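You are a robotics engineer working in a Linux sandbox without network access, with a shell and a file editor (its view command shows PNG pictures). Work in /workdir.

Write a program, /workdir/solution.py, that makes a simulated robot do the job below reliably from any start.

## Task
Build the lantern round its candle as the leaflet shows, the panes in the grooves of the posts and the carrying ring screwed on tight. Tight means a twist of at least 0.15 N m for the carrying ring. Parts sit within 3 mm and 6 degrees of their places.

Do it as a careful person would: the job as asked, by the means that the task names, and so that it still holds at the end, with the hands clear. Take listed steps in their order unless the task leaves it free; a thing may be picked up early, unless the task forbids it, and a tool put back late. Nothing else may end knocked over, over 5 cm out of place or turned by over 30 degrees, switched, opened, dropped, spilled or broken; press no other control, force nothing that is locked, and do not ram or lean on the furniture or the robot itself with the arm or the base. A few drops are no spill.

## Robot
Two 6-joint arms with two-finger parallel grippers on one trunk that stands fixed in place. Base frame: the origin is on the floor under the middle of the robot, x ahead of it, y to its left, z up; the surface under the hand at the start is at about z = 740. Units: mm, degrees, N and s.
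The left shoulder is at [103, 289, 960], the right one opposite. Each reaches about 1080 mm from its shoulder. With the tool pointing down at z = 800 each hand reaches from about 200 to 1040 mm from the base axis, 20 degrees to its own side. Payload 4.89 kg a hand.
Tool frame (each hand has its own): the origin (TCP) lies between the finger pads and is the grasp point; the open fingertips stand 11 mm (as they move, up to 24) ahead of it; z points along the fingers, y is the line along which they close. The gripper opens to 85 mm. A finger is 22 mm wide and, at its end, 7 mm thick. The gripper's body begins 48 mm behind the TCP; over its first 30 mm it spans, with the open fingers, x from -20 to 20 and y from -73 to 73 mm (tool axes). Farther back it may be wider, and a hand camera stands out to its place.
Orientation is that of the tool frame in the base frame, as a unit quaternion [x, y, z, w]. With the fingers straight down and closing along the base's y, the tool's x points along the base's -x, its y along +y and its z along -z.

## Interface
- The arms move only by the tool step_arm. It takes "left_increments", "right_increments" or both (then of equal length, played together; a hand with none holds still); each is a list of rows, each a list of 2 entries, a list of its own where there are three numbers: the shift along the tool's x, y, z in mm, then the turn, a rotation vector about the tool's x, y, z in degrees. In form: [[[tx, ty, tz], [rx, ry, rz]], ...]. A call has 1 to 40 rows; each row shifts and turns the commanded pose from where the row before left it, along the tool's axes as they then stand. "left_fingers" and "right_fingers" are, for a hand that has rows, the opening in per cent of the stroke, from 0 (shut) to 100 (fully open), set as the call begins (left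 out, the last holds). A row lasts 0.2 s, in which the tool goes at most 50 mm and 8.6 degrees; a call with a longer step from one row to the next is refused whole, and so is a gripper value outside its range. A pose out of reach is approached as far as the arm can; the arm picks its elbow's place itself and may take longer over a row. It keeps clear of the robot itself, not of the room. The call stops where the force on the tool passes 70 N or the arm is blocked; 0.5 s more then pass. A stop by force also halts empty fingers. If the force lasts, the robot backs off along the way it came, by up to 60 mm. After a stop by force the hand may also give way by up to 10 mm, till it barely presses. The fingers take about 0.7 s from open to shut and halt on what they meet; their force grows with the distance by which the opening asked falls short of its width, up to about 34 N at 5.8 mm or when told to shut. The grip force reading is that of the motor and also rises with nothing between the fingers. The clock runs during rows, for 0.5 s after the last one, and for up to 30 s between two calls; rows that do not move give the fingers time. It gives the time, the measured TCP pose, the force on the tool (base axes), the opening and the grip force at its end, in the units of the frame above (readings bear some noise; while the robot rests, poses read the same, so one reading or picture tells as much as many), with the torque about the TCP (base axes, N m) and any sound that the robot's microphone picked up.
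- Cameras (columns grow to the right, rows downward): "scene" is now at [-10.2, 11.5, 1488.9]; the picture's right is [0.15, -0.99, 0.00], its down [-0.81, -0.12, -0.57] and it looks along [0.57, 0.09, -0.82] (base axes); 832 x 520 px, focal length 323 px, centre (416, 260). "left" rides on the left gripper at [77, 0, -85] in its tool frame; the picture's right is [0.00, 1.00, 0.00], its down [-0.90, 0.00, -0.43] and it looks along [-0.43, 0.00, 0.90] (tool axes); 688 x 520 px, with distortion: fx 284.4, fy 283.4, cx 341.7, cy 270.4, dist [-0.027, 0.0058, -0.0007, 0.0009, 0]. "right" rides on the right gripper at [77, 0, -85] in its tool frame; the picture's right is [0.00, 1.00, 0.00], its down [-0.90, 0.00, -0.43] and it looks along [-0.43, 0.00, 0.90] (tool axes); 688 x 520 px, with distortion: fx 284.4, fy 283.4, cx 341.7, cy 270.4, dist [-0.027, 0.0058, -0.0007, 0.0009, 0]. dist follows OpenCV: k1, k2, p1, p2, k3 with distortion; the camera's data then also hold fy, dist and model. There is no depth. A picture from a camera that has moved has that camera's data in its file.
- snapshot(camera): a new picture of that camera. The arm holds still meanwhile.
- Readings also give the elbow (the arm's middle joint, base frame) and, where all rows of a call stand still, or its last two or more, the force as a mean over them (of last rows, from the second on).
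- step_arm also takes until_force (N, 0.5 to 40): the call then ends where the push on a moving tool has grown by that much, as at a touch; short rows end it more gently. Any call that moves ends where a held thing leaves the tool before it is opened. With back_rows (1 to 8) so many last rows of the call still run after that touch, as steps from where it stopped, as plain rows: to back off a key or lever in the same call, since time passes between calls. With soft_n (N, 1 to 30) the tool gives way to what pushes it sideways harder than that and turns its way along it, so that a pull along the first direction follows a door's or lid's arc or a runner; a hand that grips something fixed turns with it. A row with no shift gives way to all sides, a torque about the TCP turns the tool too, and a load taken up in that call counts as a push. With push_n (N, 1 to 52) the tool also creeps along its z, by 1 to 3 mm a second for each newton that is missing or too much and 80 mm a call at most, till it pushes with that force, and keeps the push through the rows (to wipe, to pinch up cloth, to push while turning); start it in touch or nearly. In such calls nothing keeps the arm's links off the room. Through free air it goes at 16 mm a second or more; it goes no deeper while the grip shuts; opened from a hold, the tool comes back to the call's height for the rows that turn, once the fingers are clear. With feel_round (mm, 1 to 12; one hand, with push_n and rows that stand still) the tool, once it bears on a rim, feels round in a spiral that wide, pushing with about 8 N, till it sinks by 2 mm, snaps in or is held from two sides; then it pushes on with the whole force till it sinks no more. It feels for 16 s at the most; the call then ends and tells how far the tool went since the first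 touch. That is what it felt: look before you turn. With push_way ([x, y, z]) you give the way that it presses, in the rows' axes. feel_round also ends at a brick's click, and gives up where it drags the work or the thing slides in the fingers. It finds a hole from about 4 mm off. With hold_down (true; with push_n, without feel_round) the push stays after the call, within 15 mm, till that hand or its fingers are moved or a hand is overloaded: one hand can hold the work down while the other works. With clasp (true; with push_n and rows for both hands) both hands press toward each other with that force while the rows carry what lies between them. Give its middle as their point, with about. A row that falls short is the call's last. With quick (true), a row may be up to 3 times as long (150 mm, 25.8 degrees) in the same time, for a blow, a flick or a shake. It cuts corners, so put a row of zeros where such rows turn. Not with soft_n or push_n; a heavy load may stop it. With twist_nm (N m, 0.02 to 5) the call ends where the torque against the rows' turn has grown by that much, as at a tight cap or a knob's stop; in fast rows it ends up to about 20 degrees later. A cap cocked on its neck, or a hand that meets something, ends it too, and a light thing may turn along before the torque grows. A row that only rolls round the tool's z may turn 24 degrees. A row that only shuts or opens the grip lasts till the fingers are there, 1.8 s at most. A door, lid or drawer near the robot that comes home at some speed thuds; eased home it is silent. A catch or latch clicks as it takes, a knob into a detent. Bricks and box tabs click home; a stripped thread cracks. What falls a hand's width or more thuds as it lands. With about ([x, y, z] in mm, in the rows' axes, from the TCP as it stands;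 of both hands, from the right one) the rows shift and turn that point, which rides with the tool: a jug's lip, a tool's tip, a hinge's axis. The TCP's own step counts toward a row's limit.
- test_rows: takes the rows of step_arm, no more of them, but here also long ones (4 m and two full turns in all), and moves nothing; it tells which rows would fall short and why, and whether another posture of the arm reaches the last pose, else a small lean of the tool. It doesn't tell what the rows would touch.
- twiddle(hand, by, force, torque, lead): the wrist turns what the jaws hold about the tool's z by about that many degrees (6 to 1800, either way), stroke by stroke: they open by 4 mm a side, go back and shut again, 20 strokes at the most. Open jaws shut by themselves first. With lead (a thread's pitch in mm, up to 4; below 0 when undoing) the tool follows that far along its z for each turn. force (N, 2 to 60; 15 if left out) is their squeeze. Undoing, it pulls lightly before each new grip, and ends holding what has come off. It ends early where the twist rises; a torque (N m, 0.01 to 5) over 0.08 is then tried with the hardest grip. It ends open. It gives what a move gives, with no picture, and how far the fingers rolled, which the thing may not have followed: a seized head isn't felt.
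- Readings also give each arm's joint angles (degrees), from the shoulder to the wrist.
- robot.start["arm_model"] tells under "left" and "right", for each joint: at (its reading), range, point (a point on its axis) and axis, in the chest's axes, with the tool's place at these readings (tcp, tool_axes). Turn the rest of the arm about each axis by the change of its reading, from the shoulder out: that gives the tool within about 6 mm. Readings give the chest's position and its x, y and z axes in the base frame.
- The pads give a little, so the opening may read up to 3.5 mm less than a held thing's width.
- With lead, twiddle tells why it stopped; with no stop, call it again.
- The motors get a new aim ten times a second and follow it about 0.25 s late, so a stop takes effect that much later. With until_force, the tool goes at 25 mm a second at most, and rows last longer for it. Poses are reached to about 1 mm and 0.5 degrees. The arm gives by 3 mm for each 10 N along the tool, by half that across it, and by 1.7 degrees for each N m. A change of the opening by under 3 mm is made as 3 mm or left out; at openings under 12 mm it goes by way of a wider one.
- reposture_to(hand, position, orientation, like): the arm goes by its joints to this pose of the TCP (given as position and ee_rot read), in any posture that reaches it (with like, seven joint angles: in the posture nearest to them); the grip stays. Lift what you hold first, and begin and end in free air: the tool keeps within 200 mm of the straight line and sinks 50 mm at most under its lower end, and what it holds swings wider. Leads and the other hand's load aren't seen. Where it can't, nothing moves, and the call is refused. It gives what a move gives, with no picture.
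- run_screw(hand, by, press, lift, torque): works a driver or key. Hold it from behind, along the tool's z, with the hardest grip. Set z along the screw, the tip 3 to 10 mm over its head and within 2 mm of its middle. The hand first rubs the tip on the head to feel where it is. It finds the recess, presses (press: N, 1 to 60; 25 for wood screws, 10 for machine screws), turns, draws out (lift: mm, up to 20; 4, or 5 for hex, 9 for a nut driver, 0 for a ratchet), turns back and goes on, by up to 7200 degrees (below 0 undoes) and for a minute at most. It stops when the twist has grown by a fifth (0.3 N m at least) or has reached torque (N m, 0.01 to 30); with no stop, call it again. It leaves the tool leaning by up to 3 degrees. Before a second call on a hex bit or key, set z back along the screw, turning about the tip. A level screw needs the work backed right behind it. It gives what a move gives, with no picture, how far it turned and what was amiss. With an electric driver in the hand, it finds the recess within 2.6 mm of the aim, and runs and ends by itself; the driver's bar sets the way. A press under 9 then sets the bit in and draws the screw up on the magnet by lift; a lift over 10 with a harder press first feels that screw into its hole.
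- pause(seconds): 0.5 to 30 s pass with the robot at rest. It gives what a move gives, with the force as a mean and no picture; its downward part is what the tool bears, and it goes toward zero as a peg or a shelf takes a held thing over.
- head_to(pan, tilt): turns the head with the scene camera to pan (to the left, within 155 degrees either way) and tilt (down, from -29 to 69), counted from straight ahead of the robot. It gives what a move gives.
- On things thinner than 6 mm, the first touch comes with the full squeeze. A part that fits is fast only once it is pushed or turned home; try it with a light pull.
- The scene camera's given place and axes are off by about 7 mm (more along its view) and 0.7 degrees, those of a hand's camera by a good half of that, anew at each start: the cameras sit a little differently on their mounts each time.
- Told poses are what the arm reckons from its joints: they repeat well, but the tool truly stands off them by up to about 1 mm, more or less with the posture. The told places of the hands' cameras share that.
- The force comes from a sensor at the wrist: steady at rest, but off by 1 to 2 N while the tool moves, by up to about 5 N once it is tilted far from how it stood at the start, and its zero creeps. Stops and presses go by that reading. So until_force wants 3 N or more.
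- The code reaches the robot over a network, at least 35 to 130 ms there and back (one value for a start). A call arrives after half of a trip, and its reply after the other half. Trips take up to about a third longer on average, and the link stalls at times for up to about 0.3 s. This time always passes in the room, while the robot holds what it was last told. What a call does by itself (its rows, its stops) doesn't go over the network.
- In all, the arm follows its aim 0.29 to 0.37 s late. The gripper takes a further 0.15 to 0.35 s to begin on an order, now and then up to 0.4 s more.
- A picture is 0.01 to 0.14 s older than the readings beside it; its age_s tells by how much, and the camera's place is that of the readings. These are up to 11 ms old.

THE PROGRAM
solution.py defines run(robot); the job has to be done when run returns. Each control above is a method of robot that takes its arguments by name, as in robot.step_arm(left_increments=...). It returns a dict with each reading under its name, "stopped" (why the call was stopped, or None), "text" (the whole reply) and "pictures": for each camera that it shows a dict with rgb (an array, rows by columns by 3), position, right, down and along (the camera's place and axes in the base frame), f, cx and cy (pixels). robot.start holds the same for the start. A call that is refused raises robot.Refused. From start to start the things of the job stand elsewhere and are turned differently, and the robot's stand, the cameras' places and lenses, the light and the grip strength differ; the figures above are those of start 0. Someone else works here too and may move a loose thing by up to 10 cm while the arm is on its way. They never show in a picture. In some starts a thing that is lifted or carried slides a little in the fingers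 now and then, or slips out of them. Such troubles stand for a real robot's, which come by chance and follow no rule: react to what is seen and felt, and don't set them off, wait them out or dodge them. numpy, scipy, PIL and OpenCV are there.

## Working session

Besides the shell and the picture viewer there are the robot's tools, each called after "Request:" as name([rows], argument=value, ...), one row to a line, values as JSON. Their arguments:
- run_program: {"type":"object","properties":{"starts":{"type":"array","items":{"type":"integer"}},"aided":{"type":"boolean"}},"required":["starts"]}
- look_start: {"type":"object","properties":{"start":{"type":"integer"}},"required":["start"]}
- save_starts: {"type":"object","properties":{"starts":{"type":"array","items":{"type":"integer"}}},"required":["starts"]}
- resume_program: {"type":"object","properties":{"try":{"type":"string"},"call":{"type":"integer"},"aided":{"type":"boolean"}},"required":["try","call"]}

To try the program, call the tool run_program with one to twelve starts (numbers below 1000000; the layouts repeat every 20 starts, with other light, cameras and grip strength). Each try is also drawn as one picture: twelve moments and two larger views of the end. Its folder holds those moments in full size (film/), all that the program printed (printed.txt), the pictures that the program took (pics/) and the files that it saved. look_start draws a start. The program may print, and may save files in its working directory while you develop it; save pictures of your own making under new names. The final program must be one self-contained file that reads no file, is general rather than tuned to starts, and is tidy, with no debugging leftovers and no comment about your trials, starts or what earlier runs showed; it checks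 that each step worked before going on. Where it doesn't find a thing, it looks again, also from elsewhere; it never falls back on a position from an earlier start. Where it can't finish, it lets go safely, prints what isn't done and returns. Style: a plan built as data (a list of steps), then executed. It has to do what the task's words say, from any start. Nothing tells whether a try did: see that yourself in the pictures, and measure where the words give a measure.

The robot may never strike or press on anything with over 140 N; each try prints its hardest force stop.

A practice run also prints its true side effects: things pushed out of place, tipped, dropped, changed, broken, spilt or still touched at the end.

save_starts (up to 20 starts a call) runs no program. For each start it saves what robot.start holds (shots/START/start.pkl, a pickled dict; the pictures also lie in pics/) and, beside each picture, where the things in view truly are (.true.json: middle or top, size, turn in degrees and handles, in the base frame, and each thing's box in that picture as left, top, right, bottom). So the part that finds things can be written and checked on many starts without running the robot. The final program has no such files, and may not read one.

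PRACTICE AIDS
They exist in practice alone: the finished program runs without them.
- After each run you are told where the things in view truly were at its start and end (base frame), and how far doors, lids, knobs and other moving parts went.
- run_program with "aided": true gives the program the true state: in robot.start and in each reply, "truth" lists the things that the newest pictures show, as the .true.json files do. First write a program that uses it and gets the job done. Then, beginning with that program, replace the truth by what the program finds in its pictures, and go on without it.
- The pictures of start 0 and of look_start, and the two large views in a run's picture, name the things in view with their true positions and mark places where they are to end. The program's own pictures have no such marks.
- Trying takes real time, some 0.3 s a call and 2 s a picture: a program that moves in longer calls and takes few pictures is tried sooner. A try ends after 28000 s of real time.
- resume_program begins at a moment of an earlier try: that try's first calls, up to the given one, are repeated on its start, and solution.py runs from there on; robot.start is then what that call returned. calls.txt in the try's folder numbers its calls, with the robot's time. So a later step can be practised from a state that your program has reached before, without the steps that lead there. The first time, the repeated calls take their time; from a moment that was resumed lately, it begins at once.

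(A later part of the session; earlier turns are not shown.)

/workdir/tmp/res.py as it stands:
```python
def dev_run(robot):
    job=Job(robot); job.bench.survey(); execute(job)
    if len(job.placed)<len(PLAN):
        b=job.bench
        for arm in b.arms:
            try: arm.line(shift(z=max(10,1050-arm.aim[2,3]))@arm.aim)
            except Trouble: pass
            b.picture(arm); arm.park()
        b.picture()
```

```bash
cd /workdir; cat src/d_motion.py src/e_bench.py
```

```text
# ---------------------------------------------------------------- the arms

STROKE = 85.0
CAMERA = shift(77, 0, -85) @ turn(y=-25.5) @ turn(z=90)
UPPER_ARM, FOREARM, WRIST_OFFSET, WRIST_LINK, HAND_LENGTH = 425.0, 392.2, 134.0, 99.7, 242.0
STILL = [[0.0, 0.0, 0.0], [0.0, 0.0, 0.0]]


class Slipped(Trouble):
    """The held thing has left the fingers."""


def fingertip(opening):
    """How far the fingertips stand ahead of the TCP."""
    return np.sqrt(57.0 ** 2 - (opening / 2 - 5.5) ** 2) - 33.0


def hand_boxes(opening):
    """The gripper in the tool frame; the last box is its camera."""
    inner, tip = opening / 2, fingertip(opening)
    knuckle = np.array([0, inner + 19, tip - 47])
    pivot = np.array([0, 50 + opening / 12, -66 - opening / 4])
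    finger = np.array([box((-11, 11), (inner, inner + 7.5), (tip - 38, tip)),
                       box((-14, 14), (inner + 2, inner + 15), (tip - 52, tip - 29)),
                       beam(knuckle, pivot, np.array([1.0, 0, 0]), 25, 39)])
    return np.array([*finger, *turn(z=180) @ finger, centred(40, 84, (-80, -54)),
                     centred(76, 84, (-145, -72)), box((30, 102), (-23, 23), (-130, -70))])


def swept(start, end, fractions, extra_turns=0):
    """Poses between two tool poses; the roll round the tool may take the long way."""
    relative = inverse(start) @ end
    lean = unit(np.cross(UP, relative[:3, 2])) * angle(UP, relative[:3, 2])
    roll = heading((turn(*-lean) @ relative)[:3, 0]) + 360 * extra_turns
    poses = np.array([start @ turn(*lean * f) @ turn(z=roll * f) for f in fractions])
    poses[:, :3, 3] = start[:3, 3] + np.outer(fractions, end[:3, 3] - start[:3, 3])
    return poses


def eased(rows):
    """Fractions of a move that takes at least so many rows, gentle at both ends."""
    count = int(np.ceil(rows)) + 2
    paces = np.minimum(3, np.minimum(np.arange(1, count + 1), np.arange(count, 0, -1)))
    return np.cumsum(paces) / paces.sum()


class Arm:
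    def __init__(self, bench, name):
        self.bench, self.name, self.camera = bench, name, Camera()
        self.side = 1 if name == 'left' else -1
        model = bench.robot.start['arm_model'][name]
        self.shoulder = np.add(model['point'][0], bench.readings['chest position'])
        self.aim = self.pose
        self.load = self.hold = self.held_width = self.post = None

    def reading(self, key):
        return np.array(self.bench.readings[f'{self.name}_{key}'], float)

    @property
    def pose(self):
        pose = shift(*self.reading('position'))
        pose[:3, :3] = Rotation.from_quat(self.reading('ee_rot')).as_matrix()
        return self.camera.offset @ pose

    @property
    def opening(self):
        return float(np.clip(self.reading('opening'), 0, STROKE))

    @property
    def other(self):
        return next(arm for arm in self.bench.arms if arm is not self)

    def posture(self, poses):
        """For tool poses: whether each is within easy reach, the last joint, the links' boxes."""
        x, z = poses[..., :3, 0], poses[..., :3, 2]
        wrist = poses[..., :3, 3] - HAND_LENGTH * z
        out = wrist - self.shoulder
        radius = np.maximum(length(out[..., :2]), WRIST_OFFSET)
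        swing = np.arctan2(out[..., 1], out[..., 0]) + self.side * np.arcsin(WRIST_OFFSET / radius)
        ahead = np.stack([np.cos(swing), np.sin(swing), 0 * swing], -1)
        normal = np.cross(UP, ahead)
        inward = -self.side * normal
        link = unit(np.cross(z, normal))
        bend = wrist - WRIST_LINK * link
        far, high = ((bend - self.shoulder) * ahead).sum(-1), bend[..., 2] - self.shoulder[2]
        fold = np.arccos(np.clip((far ** 2 + high ** 2 - UPPER_ARM ** 2 - FOREARM ** 2)
                                 / (2 * UPPER_ARM * FOREARM), -1, 1))
        lift = np.arctan2(far, high) - np.arctan2(FOREARM * np.sin(fold), UPPER_ARM + FOREARM * np.cos(fold))
        droop = np.degrees(lift + fold - np.arctan2(-link[..., 2], (link * ahead).sum(-1)))
        roll = np.degrees(np.arctan2((np.cross(x, link) * z).sum(-1), -(x * link).sum(-1)))
        easy = ((radius > 230) & (np.abs(np.degrees(fold) - 85) < 69) & (np.abs(droop - 105) < 115)
                & (np.abs((z * normal).sum(-1)) < 0.94) & (np.abs(roll) < 170))
        elbow = self.shoulder + UPPER_ARM * (np.sin(lift)[..., None] * ahead + np.cos(lift)[..., None] * UP)
        links = [beam(self.shoulder + 138 * inward, elbow + 138 * inward, normal, 120),
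                 beam(elbow - 70 * inward, elbow + 210 * inward, ahead, 125),
                 beam(elbow + 7 * inward, bend - 127 * inward, normal, 100),
                 beam(bend - 185 * inward, bend, link, 90),
                 beam(bend - 60 * link, wrist, normal, 86),
                 beam(wrist - 60 * z, wrist + 100 * z, link, 80)]
        return easy, roll, np.stack(links, -3)

    def body(self, poses, opening=None):
        """Boxes round the arm and hand at these tool poses."""
        hand = poses[..., None, :, :] @ hand_boxes(self.opening if opening is None else opening)
        return np.concatenate([self.posture(poses)[2], hand], -3)

    def room(self, poses, opening=None, load=None, ignore=(), keep_off=()):
        """The clearance of the arm at each pose, with boxes that it carries; -99 out of reach."""
        easy = self.posture(poses)[0]
        gaps = np.full(len(poses), -99.0)
        if easy.any():
            movers = self.body(poses[easy], opening)
            if load is not None:
                movers = np.concatenate([movers, poses[easy, None] @ load], 1)
            gaps[easy] = clearance(movers, np.vstack([self.bench.obstacles(self, ignore), *keep_off]))
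        return gaps

    # ---- moving

    def follow(self, path, opening=None, rest=0, **guard):
        """Plays tool poses as rows; tells whether the guard ended them."""
        steps = inverse(np.array([self.aim, *path[:-1]])) @ path
        rows = [[step[:3, 3].tolist(), rotation_vector(step).tolist()] for step in steps] + [STILL] * rest
        if opening is not None:
            guard[f'{self.name}_fingers'] = float(np.clip(100 * opening / STROKE, 0, 100))
        guarded = 'until_force' in guard or 'twist_nm' in guard
        begin, stopped = self.aim, None
        while rows and not stopped:
            stopped = self.bench.call('step_arm', **{f'{self.name}_increments': rows[:40]}, **guard)['stopped']
            rows = rows[40:]
        self.aim = self.nearest(begin, path[-1]) if stopped and guarded else path[-1]
        error = inverse(self.aim) @ self.pose
        astray = max(length(error[:3, 3]) / 3.5, length(rotation_vector(error)) / 2)
        if astray > 1 or (stopped and not guarded):
            self.aim = self.pose
        self.check_load(stopped)
        if stopped and not guarded:
            raise Trouble(f'the {self.name} arm was stopped: {stopped}')
        if astray > 3:
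            raise Trouble(f'the {self.name} arm fell short of its aim')
        return bool(stopped)

    def nearest(self, begin, end):
        """Where the aim stays on a straight move that was ended early."""
        way = end[:3, 3] - begin[:3, 3]
        if length(rotation_vector(inverse(begin) @ end)) > 2:
            return self.pose
        done = (self.pose[:3, 3] - begin[:3, 3]) @ way / max(way @ way, 1e-9)
        return swept(begin, end, [done])[0]

    def check_load(self, stopped):
        if self.load is None:
            return
        self.load.pose = self.pose @ self.hold
        if 'left the tool' in (stopped or '') or self.opening < self.held_width - 3:
            lost, self.load, self.aim = self.load, None, self.pose
            raise Slipped(f'the {lost.name} slipped out of the fingers')

    def leg(self, start, end, pace):
        """A straight move at pace mm a row, rolling the way that the last joint allows."""
        for extra_turns in (0, 1, -1):
            coarse = swept(start, end, np.linspace(0, 1, 9), extra_turns)
            if np.abs(np.diff(self.posture(coarse)[1])).max() < 120:
                break
        turned = length(rotation_vector(inverse(coarse[:-1]) @ coarse[1:])).sum()
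        rows = max(length(end[:3, 3] - start[:3, 3]) / pace, turned / 8.0)
        return swept(start, end, eased(rows), extra_turns)

    def line(self, goal, pace=15.0, opening=None, rest=0):
        self.follow(self.leg(self.aim, goal, pace), opening, rest)

    def feel(self, goal, force, pace=3.0):
        """Moves straight toward goal till the push grows by force; tells whether it did."""
        rows = int(length(goal[:3, 3] - self.aim[:3, 3]) / pace) + 1
        return self.follow(swept(self.aim, goal, np.arange(1, rows + 1) / rows), until_force=force)

    def grip(self, opening):
        self.follow(self.aim[None], opening)

    def route(self, goal, opening=None, pace=40.0):
        """The shortest clear way to goal among straight ones with a few corners."""
        start = self.aim
        load = None if self.load is None else self.hold @ self.load.shape.boxes
        opening = max(self.opening, opening or 0)
        ends = np.array([start, goal])
        snug = np.minimum(self.room(ends, opening, load), 8) - 1
        for corners_ in detours(start, goal):
            path = np.vstack([self.leg(a, b, pace) for a, b in itertools.pairwise([start, *corners_, goal])])
            from_ends = length(path[:, None, :3, 3] - ends[:, :3, 3])
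            needed = np.minimum(16, (snug + np.maximum(from_ends - 60, 0) / 6).min(1))
            if all((self.room(poses, opening, load) >= needed[some]).all() for some, poses in strides(path)):
                return path
        raise Trouble(f'the {self.name} arm finds no clear way')

    def travel(self, goal, opening=None):
        self.follow(self.route(goal, opening, 40.0 if self.load is None else 25.0), opening, rest=1)
        self.aim = swept(self.aim, self.pose, [0.25])[0]
        if length(self.aim[:3, 3] - goal[:3, 3]) > 1.5:
            self.line(goal, rest=1)

    def settle(self, goal, spot):
        """Goes to goal and trims the aim till the spot of the tool frame stands where it should."""
        self.line(goal, 8.0)
        for _ in range(3):
            error = (moved(goal, spot[None]) - moved(self.pose, spot[None]))[0]
            if np.abs(error[:2]).max() < 0.55:
                break
            self.follow((shift(*error) @ self.aim)[None])

    def park(self):
        spot = shift(400, 520 * self.side, 1120) @ DOWN
        if length(self.aim[:3, 3] - spot[:3, 3]) > 5:
            self.travel(spot, STROKE if self.load is None else None)


def strides(path):
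    """Parts of a path to check: a few poses first, then all, then those half way between."""
    yield slice(2, None, 5), path[2::5]
    yield slice(None), path
    yield slice(1, None), np.array([swept(a, b, [0.5])[0] for a, b in itertools.pairwise(path)])


def detours(start, goal):
    """Lists of corner poses between start and goal, the short and low ones first."""
    def at_height(pose, z):
        return [shift(z=z - pose[2, 3]) @ pose] if z > pose[2, 3] + 5 else []

    def cost(corners_):
        points = np.array([pose[:3, 3] for pose in (start, *corners_, goal)])
        return length(np.diff(points, axis=0)).sum() + 25 * len(corners_)

    heights = sorted({start[2, 3] + rise for rise in (0, 25, 60, 110, 170, 250, 340)}
                     | {goal[2, 3] + rise for rise in (0, 25, 60, 110)})
    ways = [[]] + [at_height(start, z) + at_height(goal, z) for z in heights]
    for z in RANDOM.choice(heights, 150):
        corner = (start, goal)[RANDOM.integers(2)].copy()
        mix = RANDOM.uniform(-0.1, 1.1)
        corner[:2, 3] = mix * start[:2, 3] + (1 - mix) * goal[:2, 3] + RANDOM.normal(0, 80, 2)
        corner[2, 3] = z
        ways.append(at_height(start, z) + [corner] + at_height(goal, z))
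    return sorted(ways, key=cost)


# ---------------------------------------------------------------- the bench: what is where

class Bench:
    def __init__(self, robot):
        self.robot, self.readings = robot, robot.start
        self.arms = [Arm(self, 'left'), Arm(self, 'right')]
        self.head = Camera()
        self.table = box((400, 1000), (-600, 600), (715, 740))
        self.base = Thing('base', BASE)
        posts, panes = Thing('post holder', POST_HOLDER), Thing('pane holder', PANE_HOLDER)
        self.things = [
            Thing('leaflet', LEAFLET, slack=(10, 10, 1, 0.5, 0.5, 4)), posts, panes, self.base,
            Thing('roof', ROOF), Thing('candle', CANDLE), Thing('vent hood', HOOD), Thing('carrying ring', RING),
            *[Thing('post', POST, shift(x, 0, 16), support=posts, slack=SLOTTED[POST]) for x in POST_SLOTS],
            *[Thing('pane', PANE, shift(0, y, 8), support=panes, slack=SLOTTED[PANE]) for y in PANE_SLOTS]]

    def call(self, control, **arguments):
        try:
            reply = getattr(self.robot, control)(**arguments)
        except self.robot.Refused as refusal:
            raise Trouble(f'{control} was refused: {refusal}') from None
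        if 'left_position' in reply:
            self.readings = reply
        return reply

    @property
    def level(self):
        return self.table[2, 3] + self.table[2, 2]

    def known(self, *but):
        return [thing for thing in self.things if thing.found and thing not in but]

    def riders(self, thing):
        """What stands in or on a thing."""
        on_it = [other for other in self.things if other.support is thing]
        return on_it + [rider for other in on_it for rider in self.riders(other)]

    def obstacles(self, arm, ignore=()):
        low, high = corners(self.table).min(0), corners(self.table).max(0)
        room = [shift(z=-1.5) @ self.table,
                box((high[0] + 40, high[0] + 200), (-1500, 1500), (0, 2000)),
                box((0, 1500), (high[1] + 250, high[1] + 400), (0, 2000)),
                box((low[0], 1500), (-1500, low[1] - 100), (0, 950))]
        things = [grown(thing.boxes, 12 if thing.shape is LEAFLET else 0)
                  for thing in self.known(arm.load, *ignore)]
        if arm.other not in ignore:
            things.append(grown(arm.other.body(arm.other.pose), 8))
        return np.vstack([room, *things])

    # ---- pictures

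    def picture(self, arm=None):
        """A new picture from a hand's camera or from the head's."""
        name = arm.name if arm else 'scene'
        data = self.call('snapshot', camera=name)['pictures'][name]
        covers = []
        for each in self.arms:
            body = each.body(each.pose)
            covers += [grown(body[6:-1], 2.5)] if each is arm else [grown(body[:6], -5), grown(body[6:], 4)]
        return Picture(data, arm.camera if arm else self.head, np.vstack(covers), self.bare_table)

    def bare_table(self, eye):
        spots = moved(self.table, np.c_[RANDOM.uniform(-0.93, 0.93, (3000, 2)), np.ones(3000)])
        for thing in self.known():
            spots = spots[~behind(grown(thing.boxes[:2], 6), eye, spots)]
        return spots

    def viewpoint(self, arm, points, distance, yaw=None, lean=0, subject=(), keep_off=()):
        """A tool pose near the one described from which the camera has the points in sight."""
        yaw = heading(np.cross(arm.aim[:3, 1], UP)) if yaw is None else yaw
        options = list(itertools.product(range(-180, 180, 20), (-20, 0, 15, 30, 45, 60), (0, 30, 70, 120)))
        poses = np.array([shift(*points.mean(0)) @ turn(z=yaw + swing) @ DOWN @ turn(y=-tilt - 14)
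                          @ shift(z=-distance - extra) @ turn(y=14) @ shift(*-CAMERA[:3, 3])
                          for swing, tilt, extra in options])
        costs = np.array([abs(swing) / 2 + 2 * abs(tilt - lean) + extra for swing, tilt, extra in options])
        clear = np.flatnonzero(arm.room(poses, STROKE, keep_off=keep_off) > 22)
        if not len(clear):
            raise Trouble(f'the {arm.name} hand finds no place to look from')
        covers = np.vstack([arm.other.body(arm.other.pose) if not len(keep_off) else keep_off[0],
                            *[thing.boxes for thing in self.known(*subject) if thing.shape is not PANE]])
        best = clear[np.argsort(costs[clear])[:40]]
        hidden = np.array([behind(covers, (pose @ CAMERA)[:3, 3], points).mean() for pose in poses[best]])
        return poses[best[np.argmin(costs[best] + 250 * hidden)]]

    def look(self, arm, thing, distance, yaw=None, lean=0):
        points = moved(thing.pose, thing.shape.skin[0][:40])
        arm.travel(self.viewpoint(arm, points, distance, yaw, lean, [thing]), STROKE)
        return self.picture(arm)

    # ---- finding and checking

    def move(self, thing, pose):
        """Notes a thing's new pose, and that of whatever it bears."""
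        for rider in self.riders(thing):
            rider.pose = pose @ inverse(thing.pose) @ rider.pose
        thing.pose = pose

    def in_view(self, thing, pictures):
        """The share of a thing's near side that the best of the pictures should show."""
        at, normal, _ = (values[:150] for values in thing.shape.skin)
        at, normal = moved(thing.pose, at), normal @ thing.pose[:3, :3].T
        return max(in_sight(picture, at[(normal * (picture.eye - at)).sum(1) > 0], self.known(thing)).mean()
                   for picture in pictures)

    def confirm(self, thing, pictures, reach=4.0):
        """Measures a thing near its known pose; tells whether it is there."""
        pose, marks = measure(pictures, thing, self.known(thing), reach=reach)
        if marks.worst > 0.5:
            self.move(thing, pose)
        return marks.worst > 0.5

    def locate(self, thing, pictures, tumbled=False):
        """Looks for a thing all over the pictures; tells whether it is found."""
        riders = self.riders(thing)
        shape = together(thing, riders) if riders else thing.shape
        others = self.known(thing, *riders)
        rests = KINDS[shape].rests if shape in KINDS else [UPRIGHT]
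        trials = []
        for pose in search(pictures, shape, rests, others, self.table, tumbled):
            slack = TUMBLED if tumbled else STANDING
            trial = Thing(thing.name, shape, pose, slack=thing.slack if shape is LEAFLET else slack)
            fit(pictures, [trial], [Freedom(trial, trial.slack, trial.pivot)], others)
            marks = agreement(pictures, trial, others)
            trials.append((marks.merit, marks.worst, trial))
        _, worst, trial = max(trials, key=lambda entry: entry[0], default=(0, 0, None))
        if worst < 0.45:
            return False
        self.move(thing, trial.pose)
        thing.slack, thing.support = trial.slack, None
        for each in (thing, *riders):
            each.found = True
        return True

    def review(self, pictures):
        """Checks every loose thing that the pictures show, and finds those that have moved."""
        for thing in self.known(*[arm.load for arm in self.arms]):
            if not thing.support and self.in_view(thing, pictures) > 0.5 and not self.confirm(thing, pictures):
                self.locate(thing, pictures)

    def sweep(self):
        """Pictures of the whole table: from the head, then from the hands, place by place."""
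        for arm in self.arms:
            arm.park()
        yield self.picture()
        for x, y in [(-0.4, -0.2), (-0.4, 0.3), (-0.5, -0.6), (0.3, 0.1), (-0.5, 0.7), (0.3, -0.5), (0.3, 0.6)]:
            arm = self.arms[y < 0]
            arm.other.park()
            spot = moved(self.table, np.array([[x, y, 1.0]]))
            arm.travel(self.viewpoint(arm, spot, 420, 0), STROKE)
            yield self.picture(arm)

    def measure_table(self, picture):
        green = cv2.morphologyEx((picture.materials[GREEN] > 0.6).astype(np.uint8), cv2.MORPH_OPEN, np.ones((7, 7)))
        _, labels, stats, _ = cv2.connectedComponentsWithStats(green)
        if len(stats) < 2:
            raise Trouble('the table is not seen')
        pixels = np.argwhere(labels == 1 + stats[1:, cv2.CC_STAT_AREA].argmax())[::5, ::-1]
        low, high = np.percentile(picture.on_level(pixels, self.level), (0.05, 99.95), axis=0)
        self.table = box((low[0] + 18, high[0]), (low[1], high[1]), (self.level - 25, self.level))

    def calibrate(self, arm):
        """Finds where a hand's camera truly sits, from views all round the base."""
        base, pictures = self.base, []
        arm.other.park()
        overview = self.look(arm, base, 400, 0)
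        self.review([overview])
        for distance, yaw, lean in ((200, 0, 0), (200, -45, 30), (170, -100, 0), (290, -100, 30),
                                    (170, 60, 30), (290, 110, 0)):
            pictures.append(self.look(arm, base, distance, yaw * arm.side, lean))
            if len(pictures) == 1 and not (self.confirm(base, pictures) or self.locate(base, pictures)):
                raise Trouble('the base is not where it was seen')
            fit(pictures, [base], [Freedom(base, (4, 4, 2, 0.3, 0.3, 2), base.pose), Freedom(arm.camera, (4, 0.5))],
                self.known(), 9.0)
        fit(pictures, [base], [Freedom(base, (4, 4, 2, 0.2, 0.2, 2), base.pose), Freedom(arm.camera, (6, 1)),
                               *[Freedom(picture, (0.4, 0.05)) for picture in pictures]], self.known(), 2.0)
        if min(agreement([picture], base, self.known()).worst for picture in pictures) < 0.7:
            arm.camera.pose = np.eye(4)
            raise Trouble(f'the views of the base from the {arm.name} hand disagree')
        return base.pose, overview

    def survey(self):
        """Finds all things, and the true places of the cameras."""
        for arm in self.arms:
            arm.park()
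        self.call('head_to', pan=0, tilt=55)
        scene = self.picture()
        self.measure_table(scene)
        loose = [thing for thing in self.things if not thing.support]
        for picture in itertools.chain([scene], self.sweep()):
            if all([thing.found or self.locate(thing, [picture]) for thing in loose]):
                break
        if not self.base.found:
            raise Trouble('the base is not found')
        self.base.pose = self.base.pose @ turn(z=-90 * round(heading(self.base.pose[:3, 0]) / 90))
        places, overviews = zip(*[self.calibrate(arm) for arm in self.arms])
        middle = swept(*places, [0.5])[0]
        for arm, place in zip(self.arms, places):
            arm.camera.offset = shift(*(middle - place)[:3, 3])
            arm.aim = arm.camera.offset @ arm.aim
        rise = shift(z=middle[2, 3] - self.level)
        self.table = rise @ self.table
        for thing in self.known():
            thing.pose = rise @ thing.pose
        self.review(overviews)
        self.base.pose = middle
        sure = [thing for thing in self.known() if thing.shape in (BASE, ROOF, CANDLE, POST_HOLDER, HOOD)]
        for reach in (12.0, 3.0):
            fit([scene], sure, [Freedom(self.head, (7, 0.7))], self.known(), reach)
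        self.measure_table(scene)
        for thing in self.known():
            if thing.shape is LEAFLET:
                self.locate(thing, [scene])
```

```bash
cd /workdir; cat src/f_job.py; cat dev/hook.py dev/build.sh dev/res.sh dev/rp.py
```

```text
# ---------------------------------------------------------------- the job

@dataclass(eq=False)
class Step:
    title: str
    shape: Shape
    seat: Shape          # the part that its place is measured from
    place: np.ndarray
    screwed: bool = False


SIDES = {'right': 180, 'far': -90, 'near': 90, 'left': 0}
PLAN = [
    Step('set the candle in the ring of the base', CANDLE, BASE, shift(z=26)),
    *[Step(f'stand the {name} post in its socket', POST, BASE, shift(x, y, 14))
      for name, x, y in (('far right', 50, -50), ('near right', -50, -50), ('far left', 50, 50), ('near left', -50, 50))],
    *[Step(f'slide the {name} pane down its grooves', PANE, BASE, turn(z=spin) @ shift(0, 50, 26))
      for name, spin in SIDES.items()],
    Step('set the roof on the posts', ROOF, BASE, shift(z=166.5)),
    Step('put the vent hood over the stud', HOOD, ROOF, shift(z=58)),
    Step('screw the carrying ring on tight', RING, ROOF, shift(z=69), screwed=True),
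]
THREAD = 4.0      # how far the ring stands over its place before it is turned
TIGHT = 0.27      # N m
# Where to aim a part, in the tool's x and y, try after try.
PROBES = [(0, 0), (0, 1.5), (0, -1.5), (1.5, 0), (-1.5, 0), (1.8, 1.8), (-1.8, -1.8), (1.8, -1.8), (-1.8, 1.8),
          (0, 3), (0, -3), (3.2, 0), (-3.2, 0)]


@dataclass
class Carry:
    """Which arm takes which part, how, and to what pose."""
    arm: Arm
    part: Thing
    grip: Grip
    goal: np.ndarray

    @property
    def opening(self):
        return min(STROKE, self.grip.width + KINDS[self.part.shape].gape)


class Job:
    def __init__(self, robot):
        self.bench = Bench(robot)
        self.placed = {}

    def seat(self, step):
        return next(thing for thing in self.bench.things if thing.shape is step.seat)

    # ---- choosing how

    def choose(self, part, goals, depth, usable=lambda grip: True):
        """The easiest way to take a part to one of the goals, or None."""
        kind, options = KINDS[part.shape], []
        choices = [grip for grip in kind.grips if usable(grip)]
        tools = part.pose @ np.array([grip.pose for grip in choices])
        for arm in self.bench.arms:
            costs = (np.array([grip.cost for grip in choices]) + np.abs(arm.posture(tools)[1]) / 4
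                     + angle(tools[:, :3, 2], -UP) + length(part.middle - arm.shoulder) / 4)
            hopeful = np.flatnonzero(arm.posture(tools)[0] & (tools[:, 2, 2] < 0.2))
            options += [(costs[k], arm, choices[k]) for k in hopeful]
        best, least = None, np.inf
        for cost, arm, grip in sorted(options, key=lambda option: option[0]):
            if cost > least:
                break
            carry = Carry(arm, part, grip, None)
            take = part.pose @ grip.pose
            gap = self.gap(carry, take[None], [shift(z=-kind.reach)], [])[0]
            if gap < 2:
                continue
            puts = goals @ grip.pose
            gaps = self.gap(carry, puts, [shift(z=-kind.reach)], [shift(z=depth + 14)])
            extra = (length(rotation_vector(inverse(take) @ puts)) / 3 + length(puts[:, :3, 3] - take[:3, 3]) / 4
                     + np.abs(arm.posture(puts)[1]) / 6 - 50 * np.abs(puts[:, 1, 1]) + 50 + 8 * np.maximum(0, 10 - gaps) + 8 * max(0, 10 - gap))
            extra[gaps < 2] = np.inf
            if cost + extra.min() < least:
                best, least = replace(carry, goal=goals[extra.argmin()]), cost + extra.min()
        return best

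    def gap(self, carry, tools, backs, lifts):
        """The hand's least clearance at each tool pose, shut and open, drawn back and lifted."""
        arm, ignore = carry.arm, [carry.part, carry.arm.other]
        gaps = arm.room(tools, carry.grip.width, ignore=ignore)
        for poses in [tools, *[tools @ back for back in backs], *[lift @ tools for lift in lifts]]:
            fine = gaps > 0
            gaps[fine] = np.minimum(gaps[fine], arm.room(poses[fine], carry.opening, ignore=ignore))
        return gaps

    def watch(self, carry):
        """Sets the free hand where its camera sees the lantern and the part coming in."""
        worker, kind = carry.arm, KINDS[carry.part.shape]
        put, take = carry.goal @ carry.grip.pose, carry.part.pose @ carry.grip.pose
        over = shift(z=kind.depth + 14) @ put
        way = np.array([over, put, put @ shift(z=-kind.reach), take, take @ shift(z=-kind.reach),
                        *swept(shift(z=60) @ take, over, [0.3, 0.6, 0.8])])
        keep_off = grown(worker.body(way, carry.opening), 10)
        entry = carry.goal[:3, 3] + UP * kind.depth
        points = np.vstack([moved(self.bench.base.pose, rectangle(100, 100, z)) for z in (26, 170)]
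                           + [entry + circle(12, 10, 8)])
        watcher = worker.other
        if watcher.post is None or watcher.room(watcher.aim[None], keep_off=keep_off)[0] < 22 \
                or length(watcher.post - watcher.aim[:3, 3]) > 5 or abs(watcher.watched - entry[2]) > 500:
            if clearance(watcher.body(watcher.pose), worker.body(worker.pose)) < 40 or True:
                worker.park()
            spot = self.bench.viewpoint(watcher, points, 290, -65 * watcher.side, 45,
                                        [carry.part, *self.placed.values(), self.bench.base], keep_off)
            watcher.travel(spot, STROKE)
            watcher.post, watcher.watched = watcher.aim[:3, 3], entry[2]

    # ---- taking

    def sight(self, part, pictures):
        """Measures a part anew; it has to be about where it was."""
        bench, before = self.bench, part.middle
        if part.support:
            bench.confirm(part.support, pictures)
        if not bench.confirm(part, pictures) or length(part.middle - before) > 12:
            raise Moved(part)

    def take(self, carry):
        arm, part, grip, kind = carry.arm, carry.part, carry.grip, KINDS[carry.part.shape]
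        back = shift(z=-kind.reach)
        near = part.pose @ grip.pose @ back
        arm.travel(shift(z=max(45, self.bench.level + 230 - near[2, 3])) @ near @ shift(y=25), carry.opening)
        above = self.bench.picture(arm)
        self.sight(part, [above])
        arm.travel(part.pose @ grip.pose @ back)
        self.sight(part, [above, self.bench.picture(arm)])
        tool = part.pose @ grip.pose
        arm.settle(tool @ back, np.array([0, 0, 15.0]))
        try:
            if arm.feel(arm.aim @ inverse(back), 6) and length(arm.pose[:3, 3] - tool[:3, 3]) > 4:
                raise Moved(part)
            seen = inverse(arm.pose) @ part.pose @ grip.pose
            arm.grip(0)
            if abs(arm.opening - grip.width + 0.5) > 2.5:
                raise Moved(part)
        except Trouble:
            arm.grip(carry.opening)
            arm.line(tool @ back)
            raise
        arm.hold = shift(seen[0, 3], 0, seen[2, 3]) @ turn(y=rotation_vector(seen)[1]) @ inverse(grip.pose)
        arm.load, arm.held_width = part, arm.opening
        way = part.pose[:3, 2] * np.sign(part.pose[2, 2]) if part.support else UP
        part.support = None
        arm.line(shift(*30 * way) @ arm.aim, 6.0)

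    def let_go(self, carry):
        arm = carry.arm
        arm.load = None
        arm.grip(carry.opening)
        arm.line(arm.aim @ shift(z=-KINDS[carry.part.shape].reach), 12.0)

    # ---- setting in

    def measure_base(self, pictures):
        """Notes where the base stands if it has clearly shifted."""
        bench, base = self.bench, self.bench.base
        pose, marks = measure(pictures, base, bench.known(base))
        if marks.worst < 0.5:
            raise Moved(base)
        if length(moved(pose, base.shape.points) - moved(base.pose, base.shape.points))[:8].max() > 1.8:
            bench.move(base, pose)

    def measure_load(self, arm, gripped):
        """Sees how the part sits in the fingers. Small changes from how it was gripped count less."""
        bench, part = self.bench, arm.load
        play, pictures = KINDS[part.shape].play, [bench.picture(arm), bench.picture(arm.other)]
        self.measure_base(pictures)
        part.pose, marks = measure(pictures, part, bench.known(part), play, arm.pose)
        fit(pictures, [bench.base, part],
            [Freedom(part, play, arm.pose), *[Freedom(picture, (0.8, 0.1)) for picture in pictures]], bench.known(), 2.0)
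        was = arm.pose @ gripped
        was = shift(z=part.middle[2] - moved(was, part.shape.middle[None])[0, 2]) @ was
        change = length(np.diff(moved(np.array([was, part.pose]), part.foot[None]), axis=0)).item()
        share = change ** 2 / (change ** 2 + 1.8 ** 2)
        part.pose = swept(was, part.pose, [share])[0]
        arm.hold = inverse(arm.pose) @ part.pose

    def set_in(self, step, carry):
        """Lowers the held part into its place; where it meets a rim it is lifted and aimed anew."""
        arm, part, kind, seat = carry.arm, carry.part, KINDS[step.shape], self.seat(step)
        place, gripped = inverse(seat.pose) @ carry.goal, arm.hold
        across = (carry.goal @ carry.grip.pose)[:3, 1]
        aside = 0.6 * across * (across @ (carry.goal - seat.pose)[:3, 3])
        for offset in PROBES:
            arm.travel(shift(*aside + UP * (kind.depth + 14)) @ seat.pose @ place @ inverse(arm.hold))
            self.measure_load(arm, gripped)
            home = seat.pose @ place @ inverse(arm.hold) @ shift(*offset)
            arm.line(shift(z=kind.depth + 10) @ home, 12.0)
            arm.settle(shift(z=kind.depth + 4) @ home, moved(arm.hold, part.foot[None])[0])
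            if not arm.feel(shift(z=-4 - kind.mouth) @ arm.aim, 3, 1.2):
                arm.feel(shift(z=home[2, 3] - 5 - arm.aim[2, 3]) @ arm.aim, kind.push, min(5, kind.depth / 6))
            if arm.pose[2, 3] - home[2, 3] < min(kind.depth * 0.6, 4):
                return
            arm.line(shift(z=home[2, 3] + kind.depth + 14 - arm.aim[2, 3]) @ arm.aim, 8.0)
        raise Trouble(f'the {part.name} does not go in')

    def stand_up(self, part):
        """Stands a lying part on a free spot of the table."""
        bench = self.bench
        spots = part.middle[:2] + np.vstack([[0, 0], RANDOM.normal(0, 90, (150, 2))])
        spots = np.array([shift(*spot, bench.level) for spot in spots])
        spots = spots[np.abs(moved(inverse(bench.table), spots[:, :3, 3]))[:, :2].max(1) < 0.82]
        others = np.vstack([thing.boxes for thing in bench.known(part)])
        spots = spots[clearance(spots[:, None] @ centred(90, 90, (0, 200)), others) > 10][:40]
        carry = self.choose(part, (spots[:, None] @ np.array(spun(30))).reshape(-1, 4, 4), 10)
        if carry is None:
            raise Trouble(f'the {part.name} cannot be reached where it lies')
        arm = carry.arm
        arm.other.park()
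        self.take(carry)
        arm.travel(shift(z=20) @ carry.goal @ inverse(arm.hold))
        fit([bench.picture(arm)], [part], [Freedom(part, (2, 0.7, 2, 2, 8, 2), arm.pose @ shift(z=15))], bench.known(), 6.0)
        arm.hold = inverse(arm.pose) @ part.pose
        arm.line(shift(z=10) @ carry.goal @ inverse(arm.hold), 8.0)
        arm.feel(shift(z=-18) @ arm.aim, 3.5, 2.0)
        self.let_go(carry)
        part.pose, part.slack = shift(*(part.pose[:2, 3] - carry.goal[:2, 3])) @ carry.goal, STANDING
        self.sight(part, [bench.picture(arm)])

    def twist(self, arm):
        return -arm.reading('moment')[2]

    def screw(self, carry):
        """Turns the ring down its thread by half turns, then tightens it."""
        arm = carry.arm

        def roll(degrees, pace, sink=0.0, **guard):
            rows = int(abs(degrees) / pace) + 1
            path = [arm.aim @ shift(z=sink * k / rows) @ turn(z=degrees * k / rows) for k in range(1, rows + 1)]
            return arm.follow(np.array(path), **guard)

        arm.load = None
        seated = roll(150 - arm.posture(arm.aim)[1], 12, 1.0, twist_nm=0.08)
        for _ in range(14):
            height = arm.pose[2, 3]
            arm.grip(48)
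            roll(-180 if arm.posture(arm.aim)[1] > 0 else 0, 22)
            loose = self.twist(arm)
            arm.grip(0)
            if seated:
                break
            seated = roll(180, 10, twist_nm=0.08)
        else:
            raise Trouble('the carrying ring does not come tight')
        for _ in range(30):
            roll(3, 1.6, rest=2)
            if abs(self.twist(arm) - loose) > TIGHT:
                return
        raise Trouble('the carrying ring does not come tight')

    # ---- one step

    def check(self, step, part, pictures):
        """Whether the part sits in its place: it shows there, and not much better anywhere near."""
        seat, others = self.seat(step), self.bench.known(part)
        places = seat.pose @ step.place @ np.array(KINDS[step.shape].alike)
        if step.screwed:
            places = places[0] @ np.array(spun(1))
        part.pose = places[length(rotation_vector(inverse(places) @ part.pose)).argmin()]
        part.support, part.slack = seat, SEATED
        seated = measure(pictures, part, others, reach=2.5)[1]
        free = measure(pictures, part, others, TUMBLED, shift(*part.middle))[1]
        G.note = f'{MK(seated)} free {MK(free)}'
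        return seated.worst > 0.5 and seated.merit > 0.7 * free.merit

    def do(self, step):
        bench, kind = self.bench, KINDS[step.shape]
        spare = [thing for thing in bench.things if thing.shape is step.shape and thing not in self.placed.values()]
        part = min(spare, key=lambda thing: (thing.support is not None, length(thing.middle - bench.base.middle)))
        if not part.found:
            raise Trouble(f'the {part.name} is not found')
        if step.screwed and part.pose[2, 2] < 0.9:
            self.stand_up(part)
        goals = self.seat(step).pose @ step.place @ shift(z=THREAD * step.screwed) @ np.array(kind.alike)
        if step.screwed:
            goals = goals[0] @ np.array(spun(15))
        carry = self.choose(part, goals, kind.depth, lambda grip: not step.screwed or grip.width < 10)
        if carry is None:
            raise Trouble(f'the {part.name} cannot be reached where it lies')
        if step.screwed:
            easy, roll, _ = carry.arm.posture(goals @ carry.grip.pose)
            carry.goal = goals[np.argmin(np.abs(roll + 130))]
        self.watch(carry)
        self.take(carry)
        self.set_in(step, carry)
        if step.screwed:
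            self.screw(carry)
        self.let_go(carry)
        pictures = [bench.picture(carry.arm), bench.picture(carry.arm.other)]
        self.measure_base(pictures)
        if not self.check(step, part, pictures):
            raise Trouble(f'the {part.name} is not seen in its place')
        self.placed[step] = part


class Moved(Trouble):
    def __init__(self, part):
        super().__init__(f'the {part.name} is not where it was seen')
        self.part = part


def run(robot):
    job = Job(robot)
    job.bench.survey()
    execute(job)


def execute(job):
    for step in PLAN:
        try:
            if step not in job.placed:
                job.do(step)
        except Trouble as trouble:
            print(f'Not done: {step.title}: {trouble}')
            return
    for arm in job.bench.arms:
        arm.park()


# ======== development hooks ========
import pickle, time, traceback, functools, os
np.set_printoptions(suppress=True, precision=1, linewidth=220)
TN={'battery candle':CANDLE,'corner post':POST,'framed pane':PANE,'lantern roof':ROOF,'vent hood':HOOD,'carrying ring':RING,'pane holder':PANE_HOLDER,'post holder':POST_HOLDER,'leaflet':LEAFLET,'lantern base':BASE}
class G: n=0; t=0; truth=[]; job=None; log=[]; states={}; depth=0
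def P(*a):
    line=f'[{G.n:3d} {G.t:5.0f}] '+' '.join(map(str,a))
    if os.environ.get('REPLAY') or str(a[0])[:2] in ('!!','en','BA','RE','##') or getattr(G,'loud',0): print(line[:170],flush=True)
    if not os.environ.get('REPLAY'): open('dev.txt','a').write(line+'\n')
def six(p): return np.r_[p[:3,3],rotation_vector(p)]
def tr(thing):
    T=[t for t in G.truth if TN[t['name']] is thing.shape]
    if not T: return ''
    t=min(T,key=lambda t:length(thing.middle-t['centre'])); return f" true {t['centre']} tilt {t['tilt']} d={thing.middle-t['centre']}"
class Rec:
    def __init__(s,r): s._r=r; s.start=r.start; s.Refused=r.Refused; G.log.append(('start',None,pack(r.start)))
    def __getattr__(s,name):
        def f(**k):
            G.n+=1
            try: o=getattr(s._r,name)(**k)
            except s.Refused as e: G.log.append((name,None,str(e))); P('REFUSED',e); raise
            if o.get('truth'): G.truth=o['truth']
            G.t=o.get('time_s',G.t); G.log.append((name,k.get('camera'),pack(o)))
            if o.get('stopped') and 'as much as was asked' not in o['stopped']: P('STOP',o['stopped'][:110])
            if o.get('sound') or o.get('sounds'): P('SOUND',o.get('sound') or o.get('sounds'))
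            return o
        return f
def pack(o):
    o=dict(o); o['pictures']={c:{**p,'rgb':cv2.imencode('.png',np.asarray(p['rgb']))[1]} for c,p in (o.get('pictures') or {}).items()}; return o
def wrap(cls,name,before=None,after=None):
    f=getattr(cls,name)
    @functools.wraps(f)
    def g(*a,**k):
        if before:
            m=before(*a,**k)
            if m: P(m)
        try: r=f(*a,**k)
        except Trouble as e:
            if not getattr(e,'shown',0): e.shown=1; P(f'!! {name}: {type(e).__name__} {e}')
            raise
        if after:
            m=after(r,*a,**k)
            if m: P(m)
        return r
    setattr(cls,name,g)
_agree=agreement
def agreement(pictures,thing,others):
    G.agree=_agree(pictures,thing,others); return G.agree
G.agree=Marks(0,0,0)
_measure=measure
def measure(pictures,thing,others,*a,**k):
    r=_measure(pictures,thing,others,*a,**k); G.agree=r[1]; return r
MK=lambda m: f'{m.colours:.2f}/{m.outline:.2f}/{m.clarity:.2f}'
AG=lambda: MK(G.agree)
def state(job):
    b=job.bench; ix=lambda t: None if t is None else b.things.index(t)
    return dict(table=b.table,head=vars(b.head).copy(),things=[(t.pose,t.found,ix(t.support),t.slack) for t in b.things],arms=[dict(aim=a.aim,cam=vars(a.camera).copy(),load=ix(a.load),hold=a.hold,w=a.held_width) for a in b.arms],placed={PLAN.index(s):ix(t) for s,t in job.placed.items()})
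def restore(job,s):
    b=job.bench; th=lambda i: None if i is None else b.things[i]
    b.table=s['table']; vars(b.head).update(s['head'])
    for t,(p,f,u,k) in zip(b.things,s['things']): t.pose,t.found,t.support,t.slack=p,f,th(u),k
    for a,d in zip(b.arms,s['arms']): a.aim=d['aim']; vars(a.camera).update(d['cam']); a.load=th(d['load']); a.hold=d['hold']; a.held_width=d['w']
    job.placed={PLAN[k]:th(i) for k,i in s['placed'].items()}
def _b_call(b,control,**k):
    if G.job: G.states[G.n]=state(G.job)
wrap(Bench,'call',_b_call)
_init=Job.__init__
def _ji(s,robot): _init(s,robot); G.job=s
Job.__init__=_ji
wrap(Bench,'locate',after=lambda r,b,t,pics,*a,**k: f'locate {t.name} {r} {len(pics)}p {a or k or ""} {t.middle} z.z={t.pose[2,2]:.2f}{tr(t)}' if (G.n>8 or not r) else None)
wrap(Bench,'confirm',after=lambda r,b,t,pics,*a,**k: f'confirm {t.name} NO {AG()} {t.middle}{tr(t)}' if not r else f'confirm {t.name} weak {AG()}' if G.agree.worst<.62 else None)
wrap(Bench,'calibrate',after=lambda r,b,a: f'cal {a.name} {np.round(six(a.camera.pose),2)} base {six(r[0])}')
wrap(Bench,'survey',after=lambda r,b: f'survey head {six(b.head.pose)} table {corners(b.table).min(0)} {corners(b.table).max(0)} leaflet {six(b.things[0].pose)}')
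wrap(Job,'do',before=lambda j,s: f'== {s.title}')
wrap(Job,'sight',after=lambda r,j,t,pics: f'sight {AG()} {t.middle} tilt {angle(t.pose[:3,2],UP):.1f}{tr(t)}')
wrap(Job,'take',before=lambda j,c: f'take {c.arm.name} {c.part.name} cost {c.grip.cost:.0f} tool tilt {angle((c.part.pose@c.grip.pose)[:3,2],-UP):.0f}',after=lambda r,j,c: f'held {c.arm.opening} F {c.arm.reading("grip_force")} {six(c.arm.hold@c.grip.pose)}')
_fit=fit
def fit(pictures,things,freedoms,*a,**k):
    _fit(pictures,things,freedoms,*a,**k); G.fitted=things[-1].pose; G.pics=pictures
def _rel(arm,pose,g):
    t=arm.load; d=inverse(arm.pose)@pose; return np.r_[(moved(d,t.foot[None])-moved(g,t.foot[None]))[0],rotation_vector(d@inverse(g))]
wrap(Job,'measure_load',after=lambda r,j,arm,g: f'in hand seen {_rel(arm,G.fitted,g)} used {_rel(arm,arm.load.pose,g)[:3]} ag {MK(_agree(G.pics,replace(arm.load,pose=G.fitted),j.bench.known(arm.load)))}{tr(arm.load)}')
def _mb(j,pics): G.base=j.bench.base.pose
wrap(Job,'measure_base',_mb,lambda r,j,pics: f'BASE MOVED {six(j.bench.base.pose)}' if j.bench.base.pose is not G.base else None)
wrap(Arm,'feel',after=lambda r,a,goal,force,*x,**k: f'feel {"touch" if r else "free"} z {a.pose[2,3]:.1f} left {length(goal[:3,3]-a.pose[:3,3]):.1f} F {a.reading("wrist_force")}' if r or a.load else None)
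wrap(Job,'check',after=lambda r,j,s,t,pics: f'check {r} {G.note}{tr(t)}')
wrap(Job,'twist',after=lambda r,j,a: f'twist {r:.2f} roll {a.posture(a.pose)[1]:.0f} z {a.pose[2,3]:.1f} o {a.opening}')
for _c,_n in ((Arm,'travel'),(Arm,'line'),(Job,'set_in'),(Job,'screw'),(Job,'stand_up')): wrap(_c,_n)
_run=run
def run(robot):
    t0=time.time()
    try: (globals().get('dev_run') or _run)(Rec(robot))
    except Exception: traceback.print_exc(file=__import__('sys').stdout)
    finally:
        if not os.environ.get('REPLAY'): pickle.dump((G.log,G.states),open('log.pkl','wb'))
        P('end; real',round(time.time()-t0),'cpu',round(time.process_time()))
def resumed(robot,run,n):
    import glob
    log,states=pickle.load(open(glob.glob(f'/workdir/runs/{run}*/log.pkl')[0],'rb'))
    last=next(e[2] for e in log[n::-1] if isinstance(e[2],dict) and 'left_position' in e[2])
    robot.start={**log[0][2],**last}
    G.log[:]=log[:n+1]; G.states.update({k:v for k,v in states.items() if k<=n}); G.n=n
    job=Job(robot); restore(job,states[n]); return job
#!/bin/bash
cd /workdir; if [ "$1" = final ]; then cat src/*.py > solution.py; else cat src/*.py dev/hook.py $@ > solution.py; fi
python3 -c "import ast;ast.parse(open('/workdir/solution.py').read())" && wc -l solution.py
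#!/bin/bash
# build a program that goes on from call $2 of run $1
cd /workdir; printf "def dev_run(robot):\n    execute(resumed(robot,'$1',$2))\n" > tmp/res.py; dev/build.sh tmp/res.py
"""Offline: rebuild the job at a call of a logged run."""
import os, pickle, glob, sys
os.environ['REPLAY']='1'
src=''.join(open(f).read() for f in sorted(glob.glob('/workdir/src/*.py')))+open('/workdir/dev/hook.py').read()
exec(compile(src,'sol','exec'),globals())
def unpack(o):
    o=dict(o); o['pictures']={c:{**p,'rgb':cv2.imdecode(p['rgb'],cv2.IMREAD_UNCHANGED)} for c,p in (o.get('pictures') or {}).items()}; return o
class Fake:
    class Refused(Exception): pass
    def __init__(s,log,n):
        s.log,s.n=log,n; s.start=unpack(log[0][2])
    def __getattr__(s,name):
        def f(**k):
            s.n+=1; e=s.log[s.n]
            assert e[0]==name,(s.n,e[0],name)
            if e[2].get('truth'): G.truth=e[2]['truth']
            return unpack(e[2])
        return f
_L={}
def logof(run):
    if run not in _L: _L[run]=pickle.load(open(glob.glob(f'/workdir/runs/{run}*/log.pkl')[0],'rb'))
    return _L[run]
def at(run,n):
    """job as it was just before call n+1"""
    log,states=logof(run)
    job=Job(Fake(log,n)); restore(job,states[n]); G.job=None
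    job.bench.readings=next(e[2] for e in log[n::-1] if isinstance(e[2],dict) and 'left_position' in e[2])
    return job
def snaps(run): return [(i,e[1]) for i,e in enumerate(logof(run)[0]) if e[0]=='snapshot']
def pic(run,n,job=None):
    j=at(run,n-1); cam=logof(run)[0][n][1]
    arm={'left':j.bench.arms[0],'right':j.bench.arms[1]}.get(cam)
    return j.bench.picture(arm)
def overlay(p,things,others=(),crop=None,scale=2,reach=None,gain=1.0):
    im=np.clip(p.rgb*gain,0,255).astype(np.uint8)
    if crop is None:
        px=np.vstack([p.project(moved(t.pose,t.shape.points)) for t in things]); lo=np.maximum(px.min(0)-15,0).astype(int); hi=np.minimum(px.max(0)+15,im.shape[1::-1]).astype(int); crop=(*lo,*hi)
    x0,y0,x1,y1=crop; im=cv2.resize(im[y0:y1,x0:x1],None,fx=scale,fy=scale,interpolation=cv2.INTER_CUBIC)
    for t in things:
        e=visible_edges(p,t,others)
        for q,o in zip(p.project(e[0]),e[3]):
            cv2.circle(im,tuple((((q-(x0,y0))+0.5)*scale-0.5).round().astype(int).tolist()),1,(255,0,0) if o else (0,255,255),-1)
    return im
def grid(ims,name,cols=None):
    cols=cols or len(ims); rows=[]
    for k in range(0,len(ims),cols):
        r=ims[k:k+cols]; h=max(i.shape[0] for i in r); rows.append(np.hstack([np.pad(i,((0,h-i.shape[0]),(0,4),(0,0))) for i in r]))
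    w=max(r.shape[1] for r in rows); cv2.imwrite(f'/workdir/tmp/{name}.png',np.vstack([np.pad(r,((0,4),(0,w-r.shape[1]),(0,0))) for r in rows])[...,::-1])
```

```bash
cd /workdir; for s in 3 4 6 7 8 10; do echo "--- $s"; cut -c1-190 runs/024_start$s/dev.txt | head -22 | grep -v "== \|take " | tail -12; done
```

```text
--- 3
[  8    26] confirm base weak 0.98/0.60/0.50
[ 18    49] cal left [-1.5 -0.4  3.3 -0.2  0.4  0.2] base [590.8 -99.7 739.1   0.    0.1  -0.1]
[ 21    59] confirm candle weak 0.62/0.61/0.49
[ 33    85] cal right [-0.9  1.1 -1.7 -0.1 -0.4  0.5] base [589.8 -99.3 741.9   0.1   0.   -0.1]
[ 33    85] confirm candle weak 0.63/0.61/0.48
[ 33    85] locate leaflet True 1p  [ 873.4 -402.6  872.8] z.z=1.00
[ 33    85] survey head [-0.5 -8.9  2.6 -0.4  0.2  0.3] table [ 365.6 -778.2  715.5] [1074.1  579.6  740.5] leaflet [ 900.7 -407.5  740.3   -0.2    0.4   -9.3]
[ 37   110] confirm candle NO 0.65/0.29/0.14 [ 714.8 -160.7  765.5] true [703.0, -157.0, 784.0] tilt 0 d=[ 11.8  -3.7 -18.5]
[ 37   110] !! sight: Moved the candle is not where it was seen
[ 41   121] !! line: Trouble the right arm fell short of its aim
[ 44   126] end; real 207 cpu 42
--- 4
[ 18    45] cal left [-1.7  2.6  0.6 -0.6 -0.1 -0.2] base [540.2  50.2 740.6  -0.    0.1   0. ]
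[ 33    85] cal right [ 4.4 -1.5 -2.6 -0.3 -0.1 -0. ] base [539.7  49.7 741.1  -0.    0.1  -0.1]
[ 33    85] locate leaflet True 1p  [ 820.  -188.   873.9] z.z=1.00 true [833.0, -190.0, 873.0] tilt 0 d=[-13.    2.    0.9]
[ 33    85] survey head [ -7.6  -2.9 -19.6   0.2   0.9  -0.1] table [ 317.2 -633.1  715.8] [1023.3  721.4  740.8] leaflet [ 847.  -194.3  741.4   -1.4    0.6   -6.5]
[ 37   108] !! sight: Moved the candle is not where it was seen
[ 44   122] end; real 189 cpu 37
--- 6
[ 18    53] cal left [ 1.4 -1.   3.7 -0.  -0.1  0.5] base [489.3 -50.9 740.4  -0.   -0.1 179.8]
[ 21    64] confirm roof weak 0.98/0.60/0.48
[ 23    72] confirm base NO 0.91/0.43/0.33 [493.6 -53.  758.3] true [490.0, -50.0, 757.0] tilt 0 d=[ 3.6 -3.   1.3]
[ 23    72] locate base True 1p  [496.3 -50.1 757.9] z.z=1.00 true [490.0, -50.0, 757.0] tilt 0 d=[ 6.3 -0.1  0.9]
[ 33    96] cal right [ -1.4  -2.4 -10.7  -0.3   0.6  -0.5] base [490.3 -50.7 742.2   0.   -0.   90. ]
[ 33    96] locate leaflet True 1p  [ 787.3 -259.2  873.5] z.z=1.00 true [809.0, -263.0, 873.0] tilt 0 d=[-21.7   3.8   0.5]
[ 33    96] survey head [-2.5  3.4  3.8 -0.6  0.9  0.4] table [ 268.8 -731.3  716.3] [976.5 625.1 741.3] leaflet [ 813.7 -264.9  740.9   -0.1    0.7  -11.5]
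[ 37   117] sight 0.95/0.99/0.82 [ 391.2 -201.6  785.8] tilt 0.0 true [391.0, -201.0, 784.0] tilt 0 d=[ 0.2 -0.6  1.8]
[ 39   119] sight 0.95/0.97/0.77 [ 391.  -201.5  785.8] tilt 0.0 true [391.0, -201.0, 784.0] tilt 0 d=[-0.  -0.5  1.8]
[ 43   130] held 49.5 F 43.2 [-0.2  0.  -1.7 -0.  -0.2  0. ]
[ 46   134] !! measure_base: Moved the base is not where it was seen
[ 54   157] end; real 246 cpu 52
--- 7
[  8    27] confirm base weak 0.96/0.50/0.40
[ 18    50] cal left [ 3.   0.4 -4.2 -0.3  0.  -0.2] base [590.9  -2.1 741.4  -0.3   0.1  -0. ]
[ 23    66] confirm base NO 0.90/0.44/0.36 [592.   -3.6 759.3] true [590.0, 0.0, 757.0] tilt 0 d=[ 2.  -3.6  2.3]
[ 23    66] locate base False 1p  [592.   -3.6 759.3] z.z=1.00 true [590.0, 0.0, 757.0] tilt 0 d=[ 2.  -3.6  2.3]
[ 23    66] !! calibrate: Trouble the base is not where it was seen
[ 23    66] end; real 131 cpu 29
--- 8
[ 21    59] confirm carrying ring weak 0.98/0.59/0.47
[ 23    66] confirm base NO 0.92/0.49/0.38 [642.3  51.8 759.2] true [640.0, 50.0, 757.0] tilt 0 d=[2.3 1.8 2.2]
[ 23    66] locate base True 1p  [642.6  51.7 757.9] z.z=1.00 true [640.0, 50.0, 757.0] tilt 0 d=[2.6 1.7 0.9]
[ 33    89] cal right [-2.5  1.4 -5.8  0.1 -0.  -0.1] base [641.3  49.3 741.8  -0.   -0.   89.8]
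[ 33    89] confirm carrying ring weak 0.96/0.54/0.39
[ 33    89] locate leaflet True 1p  [ 927.4 -197.9  872.9] z.z=1.00 true [945.0, -199.0, 873.0] tilt 0 d=[-17.6   1.1  -0.1]
[ 33    89] survey head [-2.1 -5.5  2.1 -0.6  0.7 -0.2] table [ 415.6 -632.   716.5] [1123.6  723.6  741.5] leaflet [ 954.6 -201.5  740.3    0.5    0.5   -9.4]
[ 37   114] sight 0.94/0.99/0.86 [ 482.4 -202.1  786. ] tilt 0.0 true [481.0, -201.0, 784.0] tilt 0 d=[ 1.4 -1.1  2. ]
[ 39   116] sight 0.93/0.98/0.82 [ 482.2 -201.9  786. ] tilt 0.0 true [481.0, -201.0, 784.0] tilt 0 d=[ 1.2 -0.9  2. ]
[ 43   127] held 49.7 F 27.8 [ 0.6  0.  -0.7 -0.   0.2 -0. ]
[ 46   131] !! measure_base: Moved the base is not where it was seen
[ 53   153] end; real 232 cpu 49
--- 10
[  6    19] confirm post holder NO 0.72/0.49/0.41 [403.  238.2 754. ] true [409.0, 236.0, 754.0] tilt 0 d=[-6.   2.2 -0. ]
[  6    19] confirm roof weak 0.91/0.54/0.35
[  8    28] confirm base weak 0.96/0.55/0.46
[ 18    50] cal left [-1.  -1.9 -4.8  0.1  0.1  0.1] base [490.9 -49.9 740.2   0.1   0.    0.1]
[ 23    66] confirm base NO 0.97/0.46/0.40 [491.2 -45.1 758.1] true [490.0, -50.0, 757.0] tilt 0 d=[1.2 4.9 1.1]
[ 23    66] locate base False 1p  [491.2 -45.1 758.1] z.z=1.00 true [490.0, -50.0, 757.0] tilt 0 d=[1.2 4.9 1.1]
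[ 23    66] !! calibrate: Trouble the base is not where it was seen
[ 23    66] end; real 123 cpu 28
```

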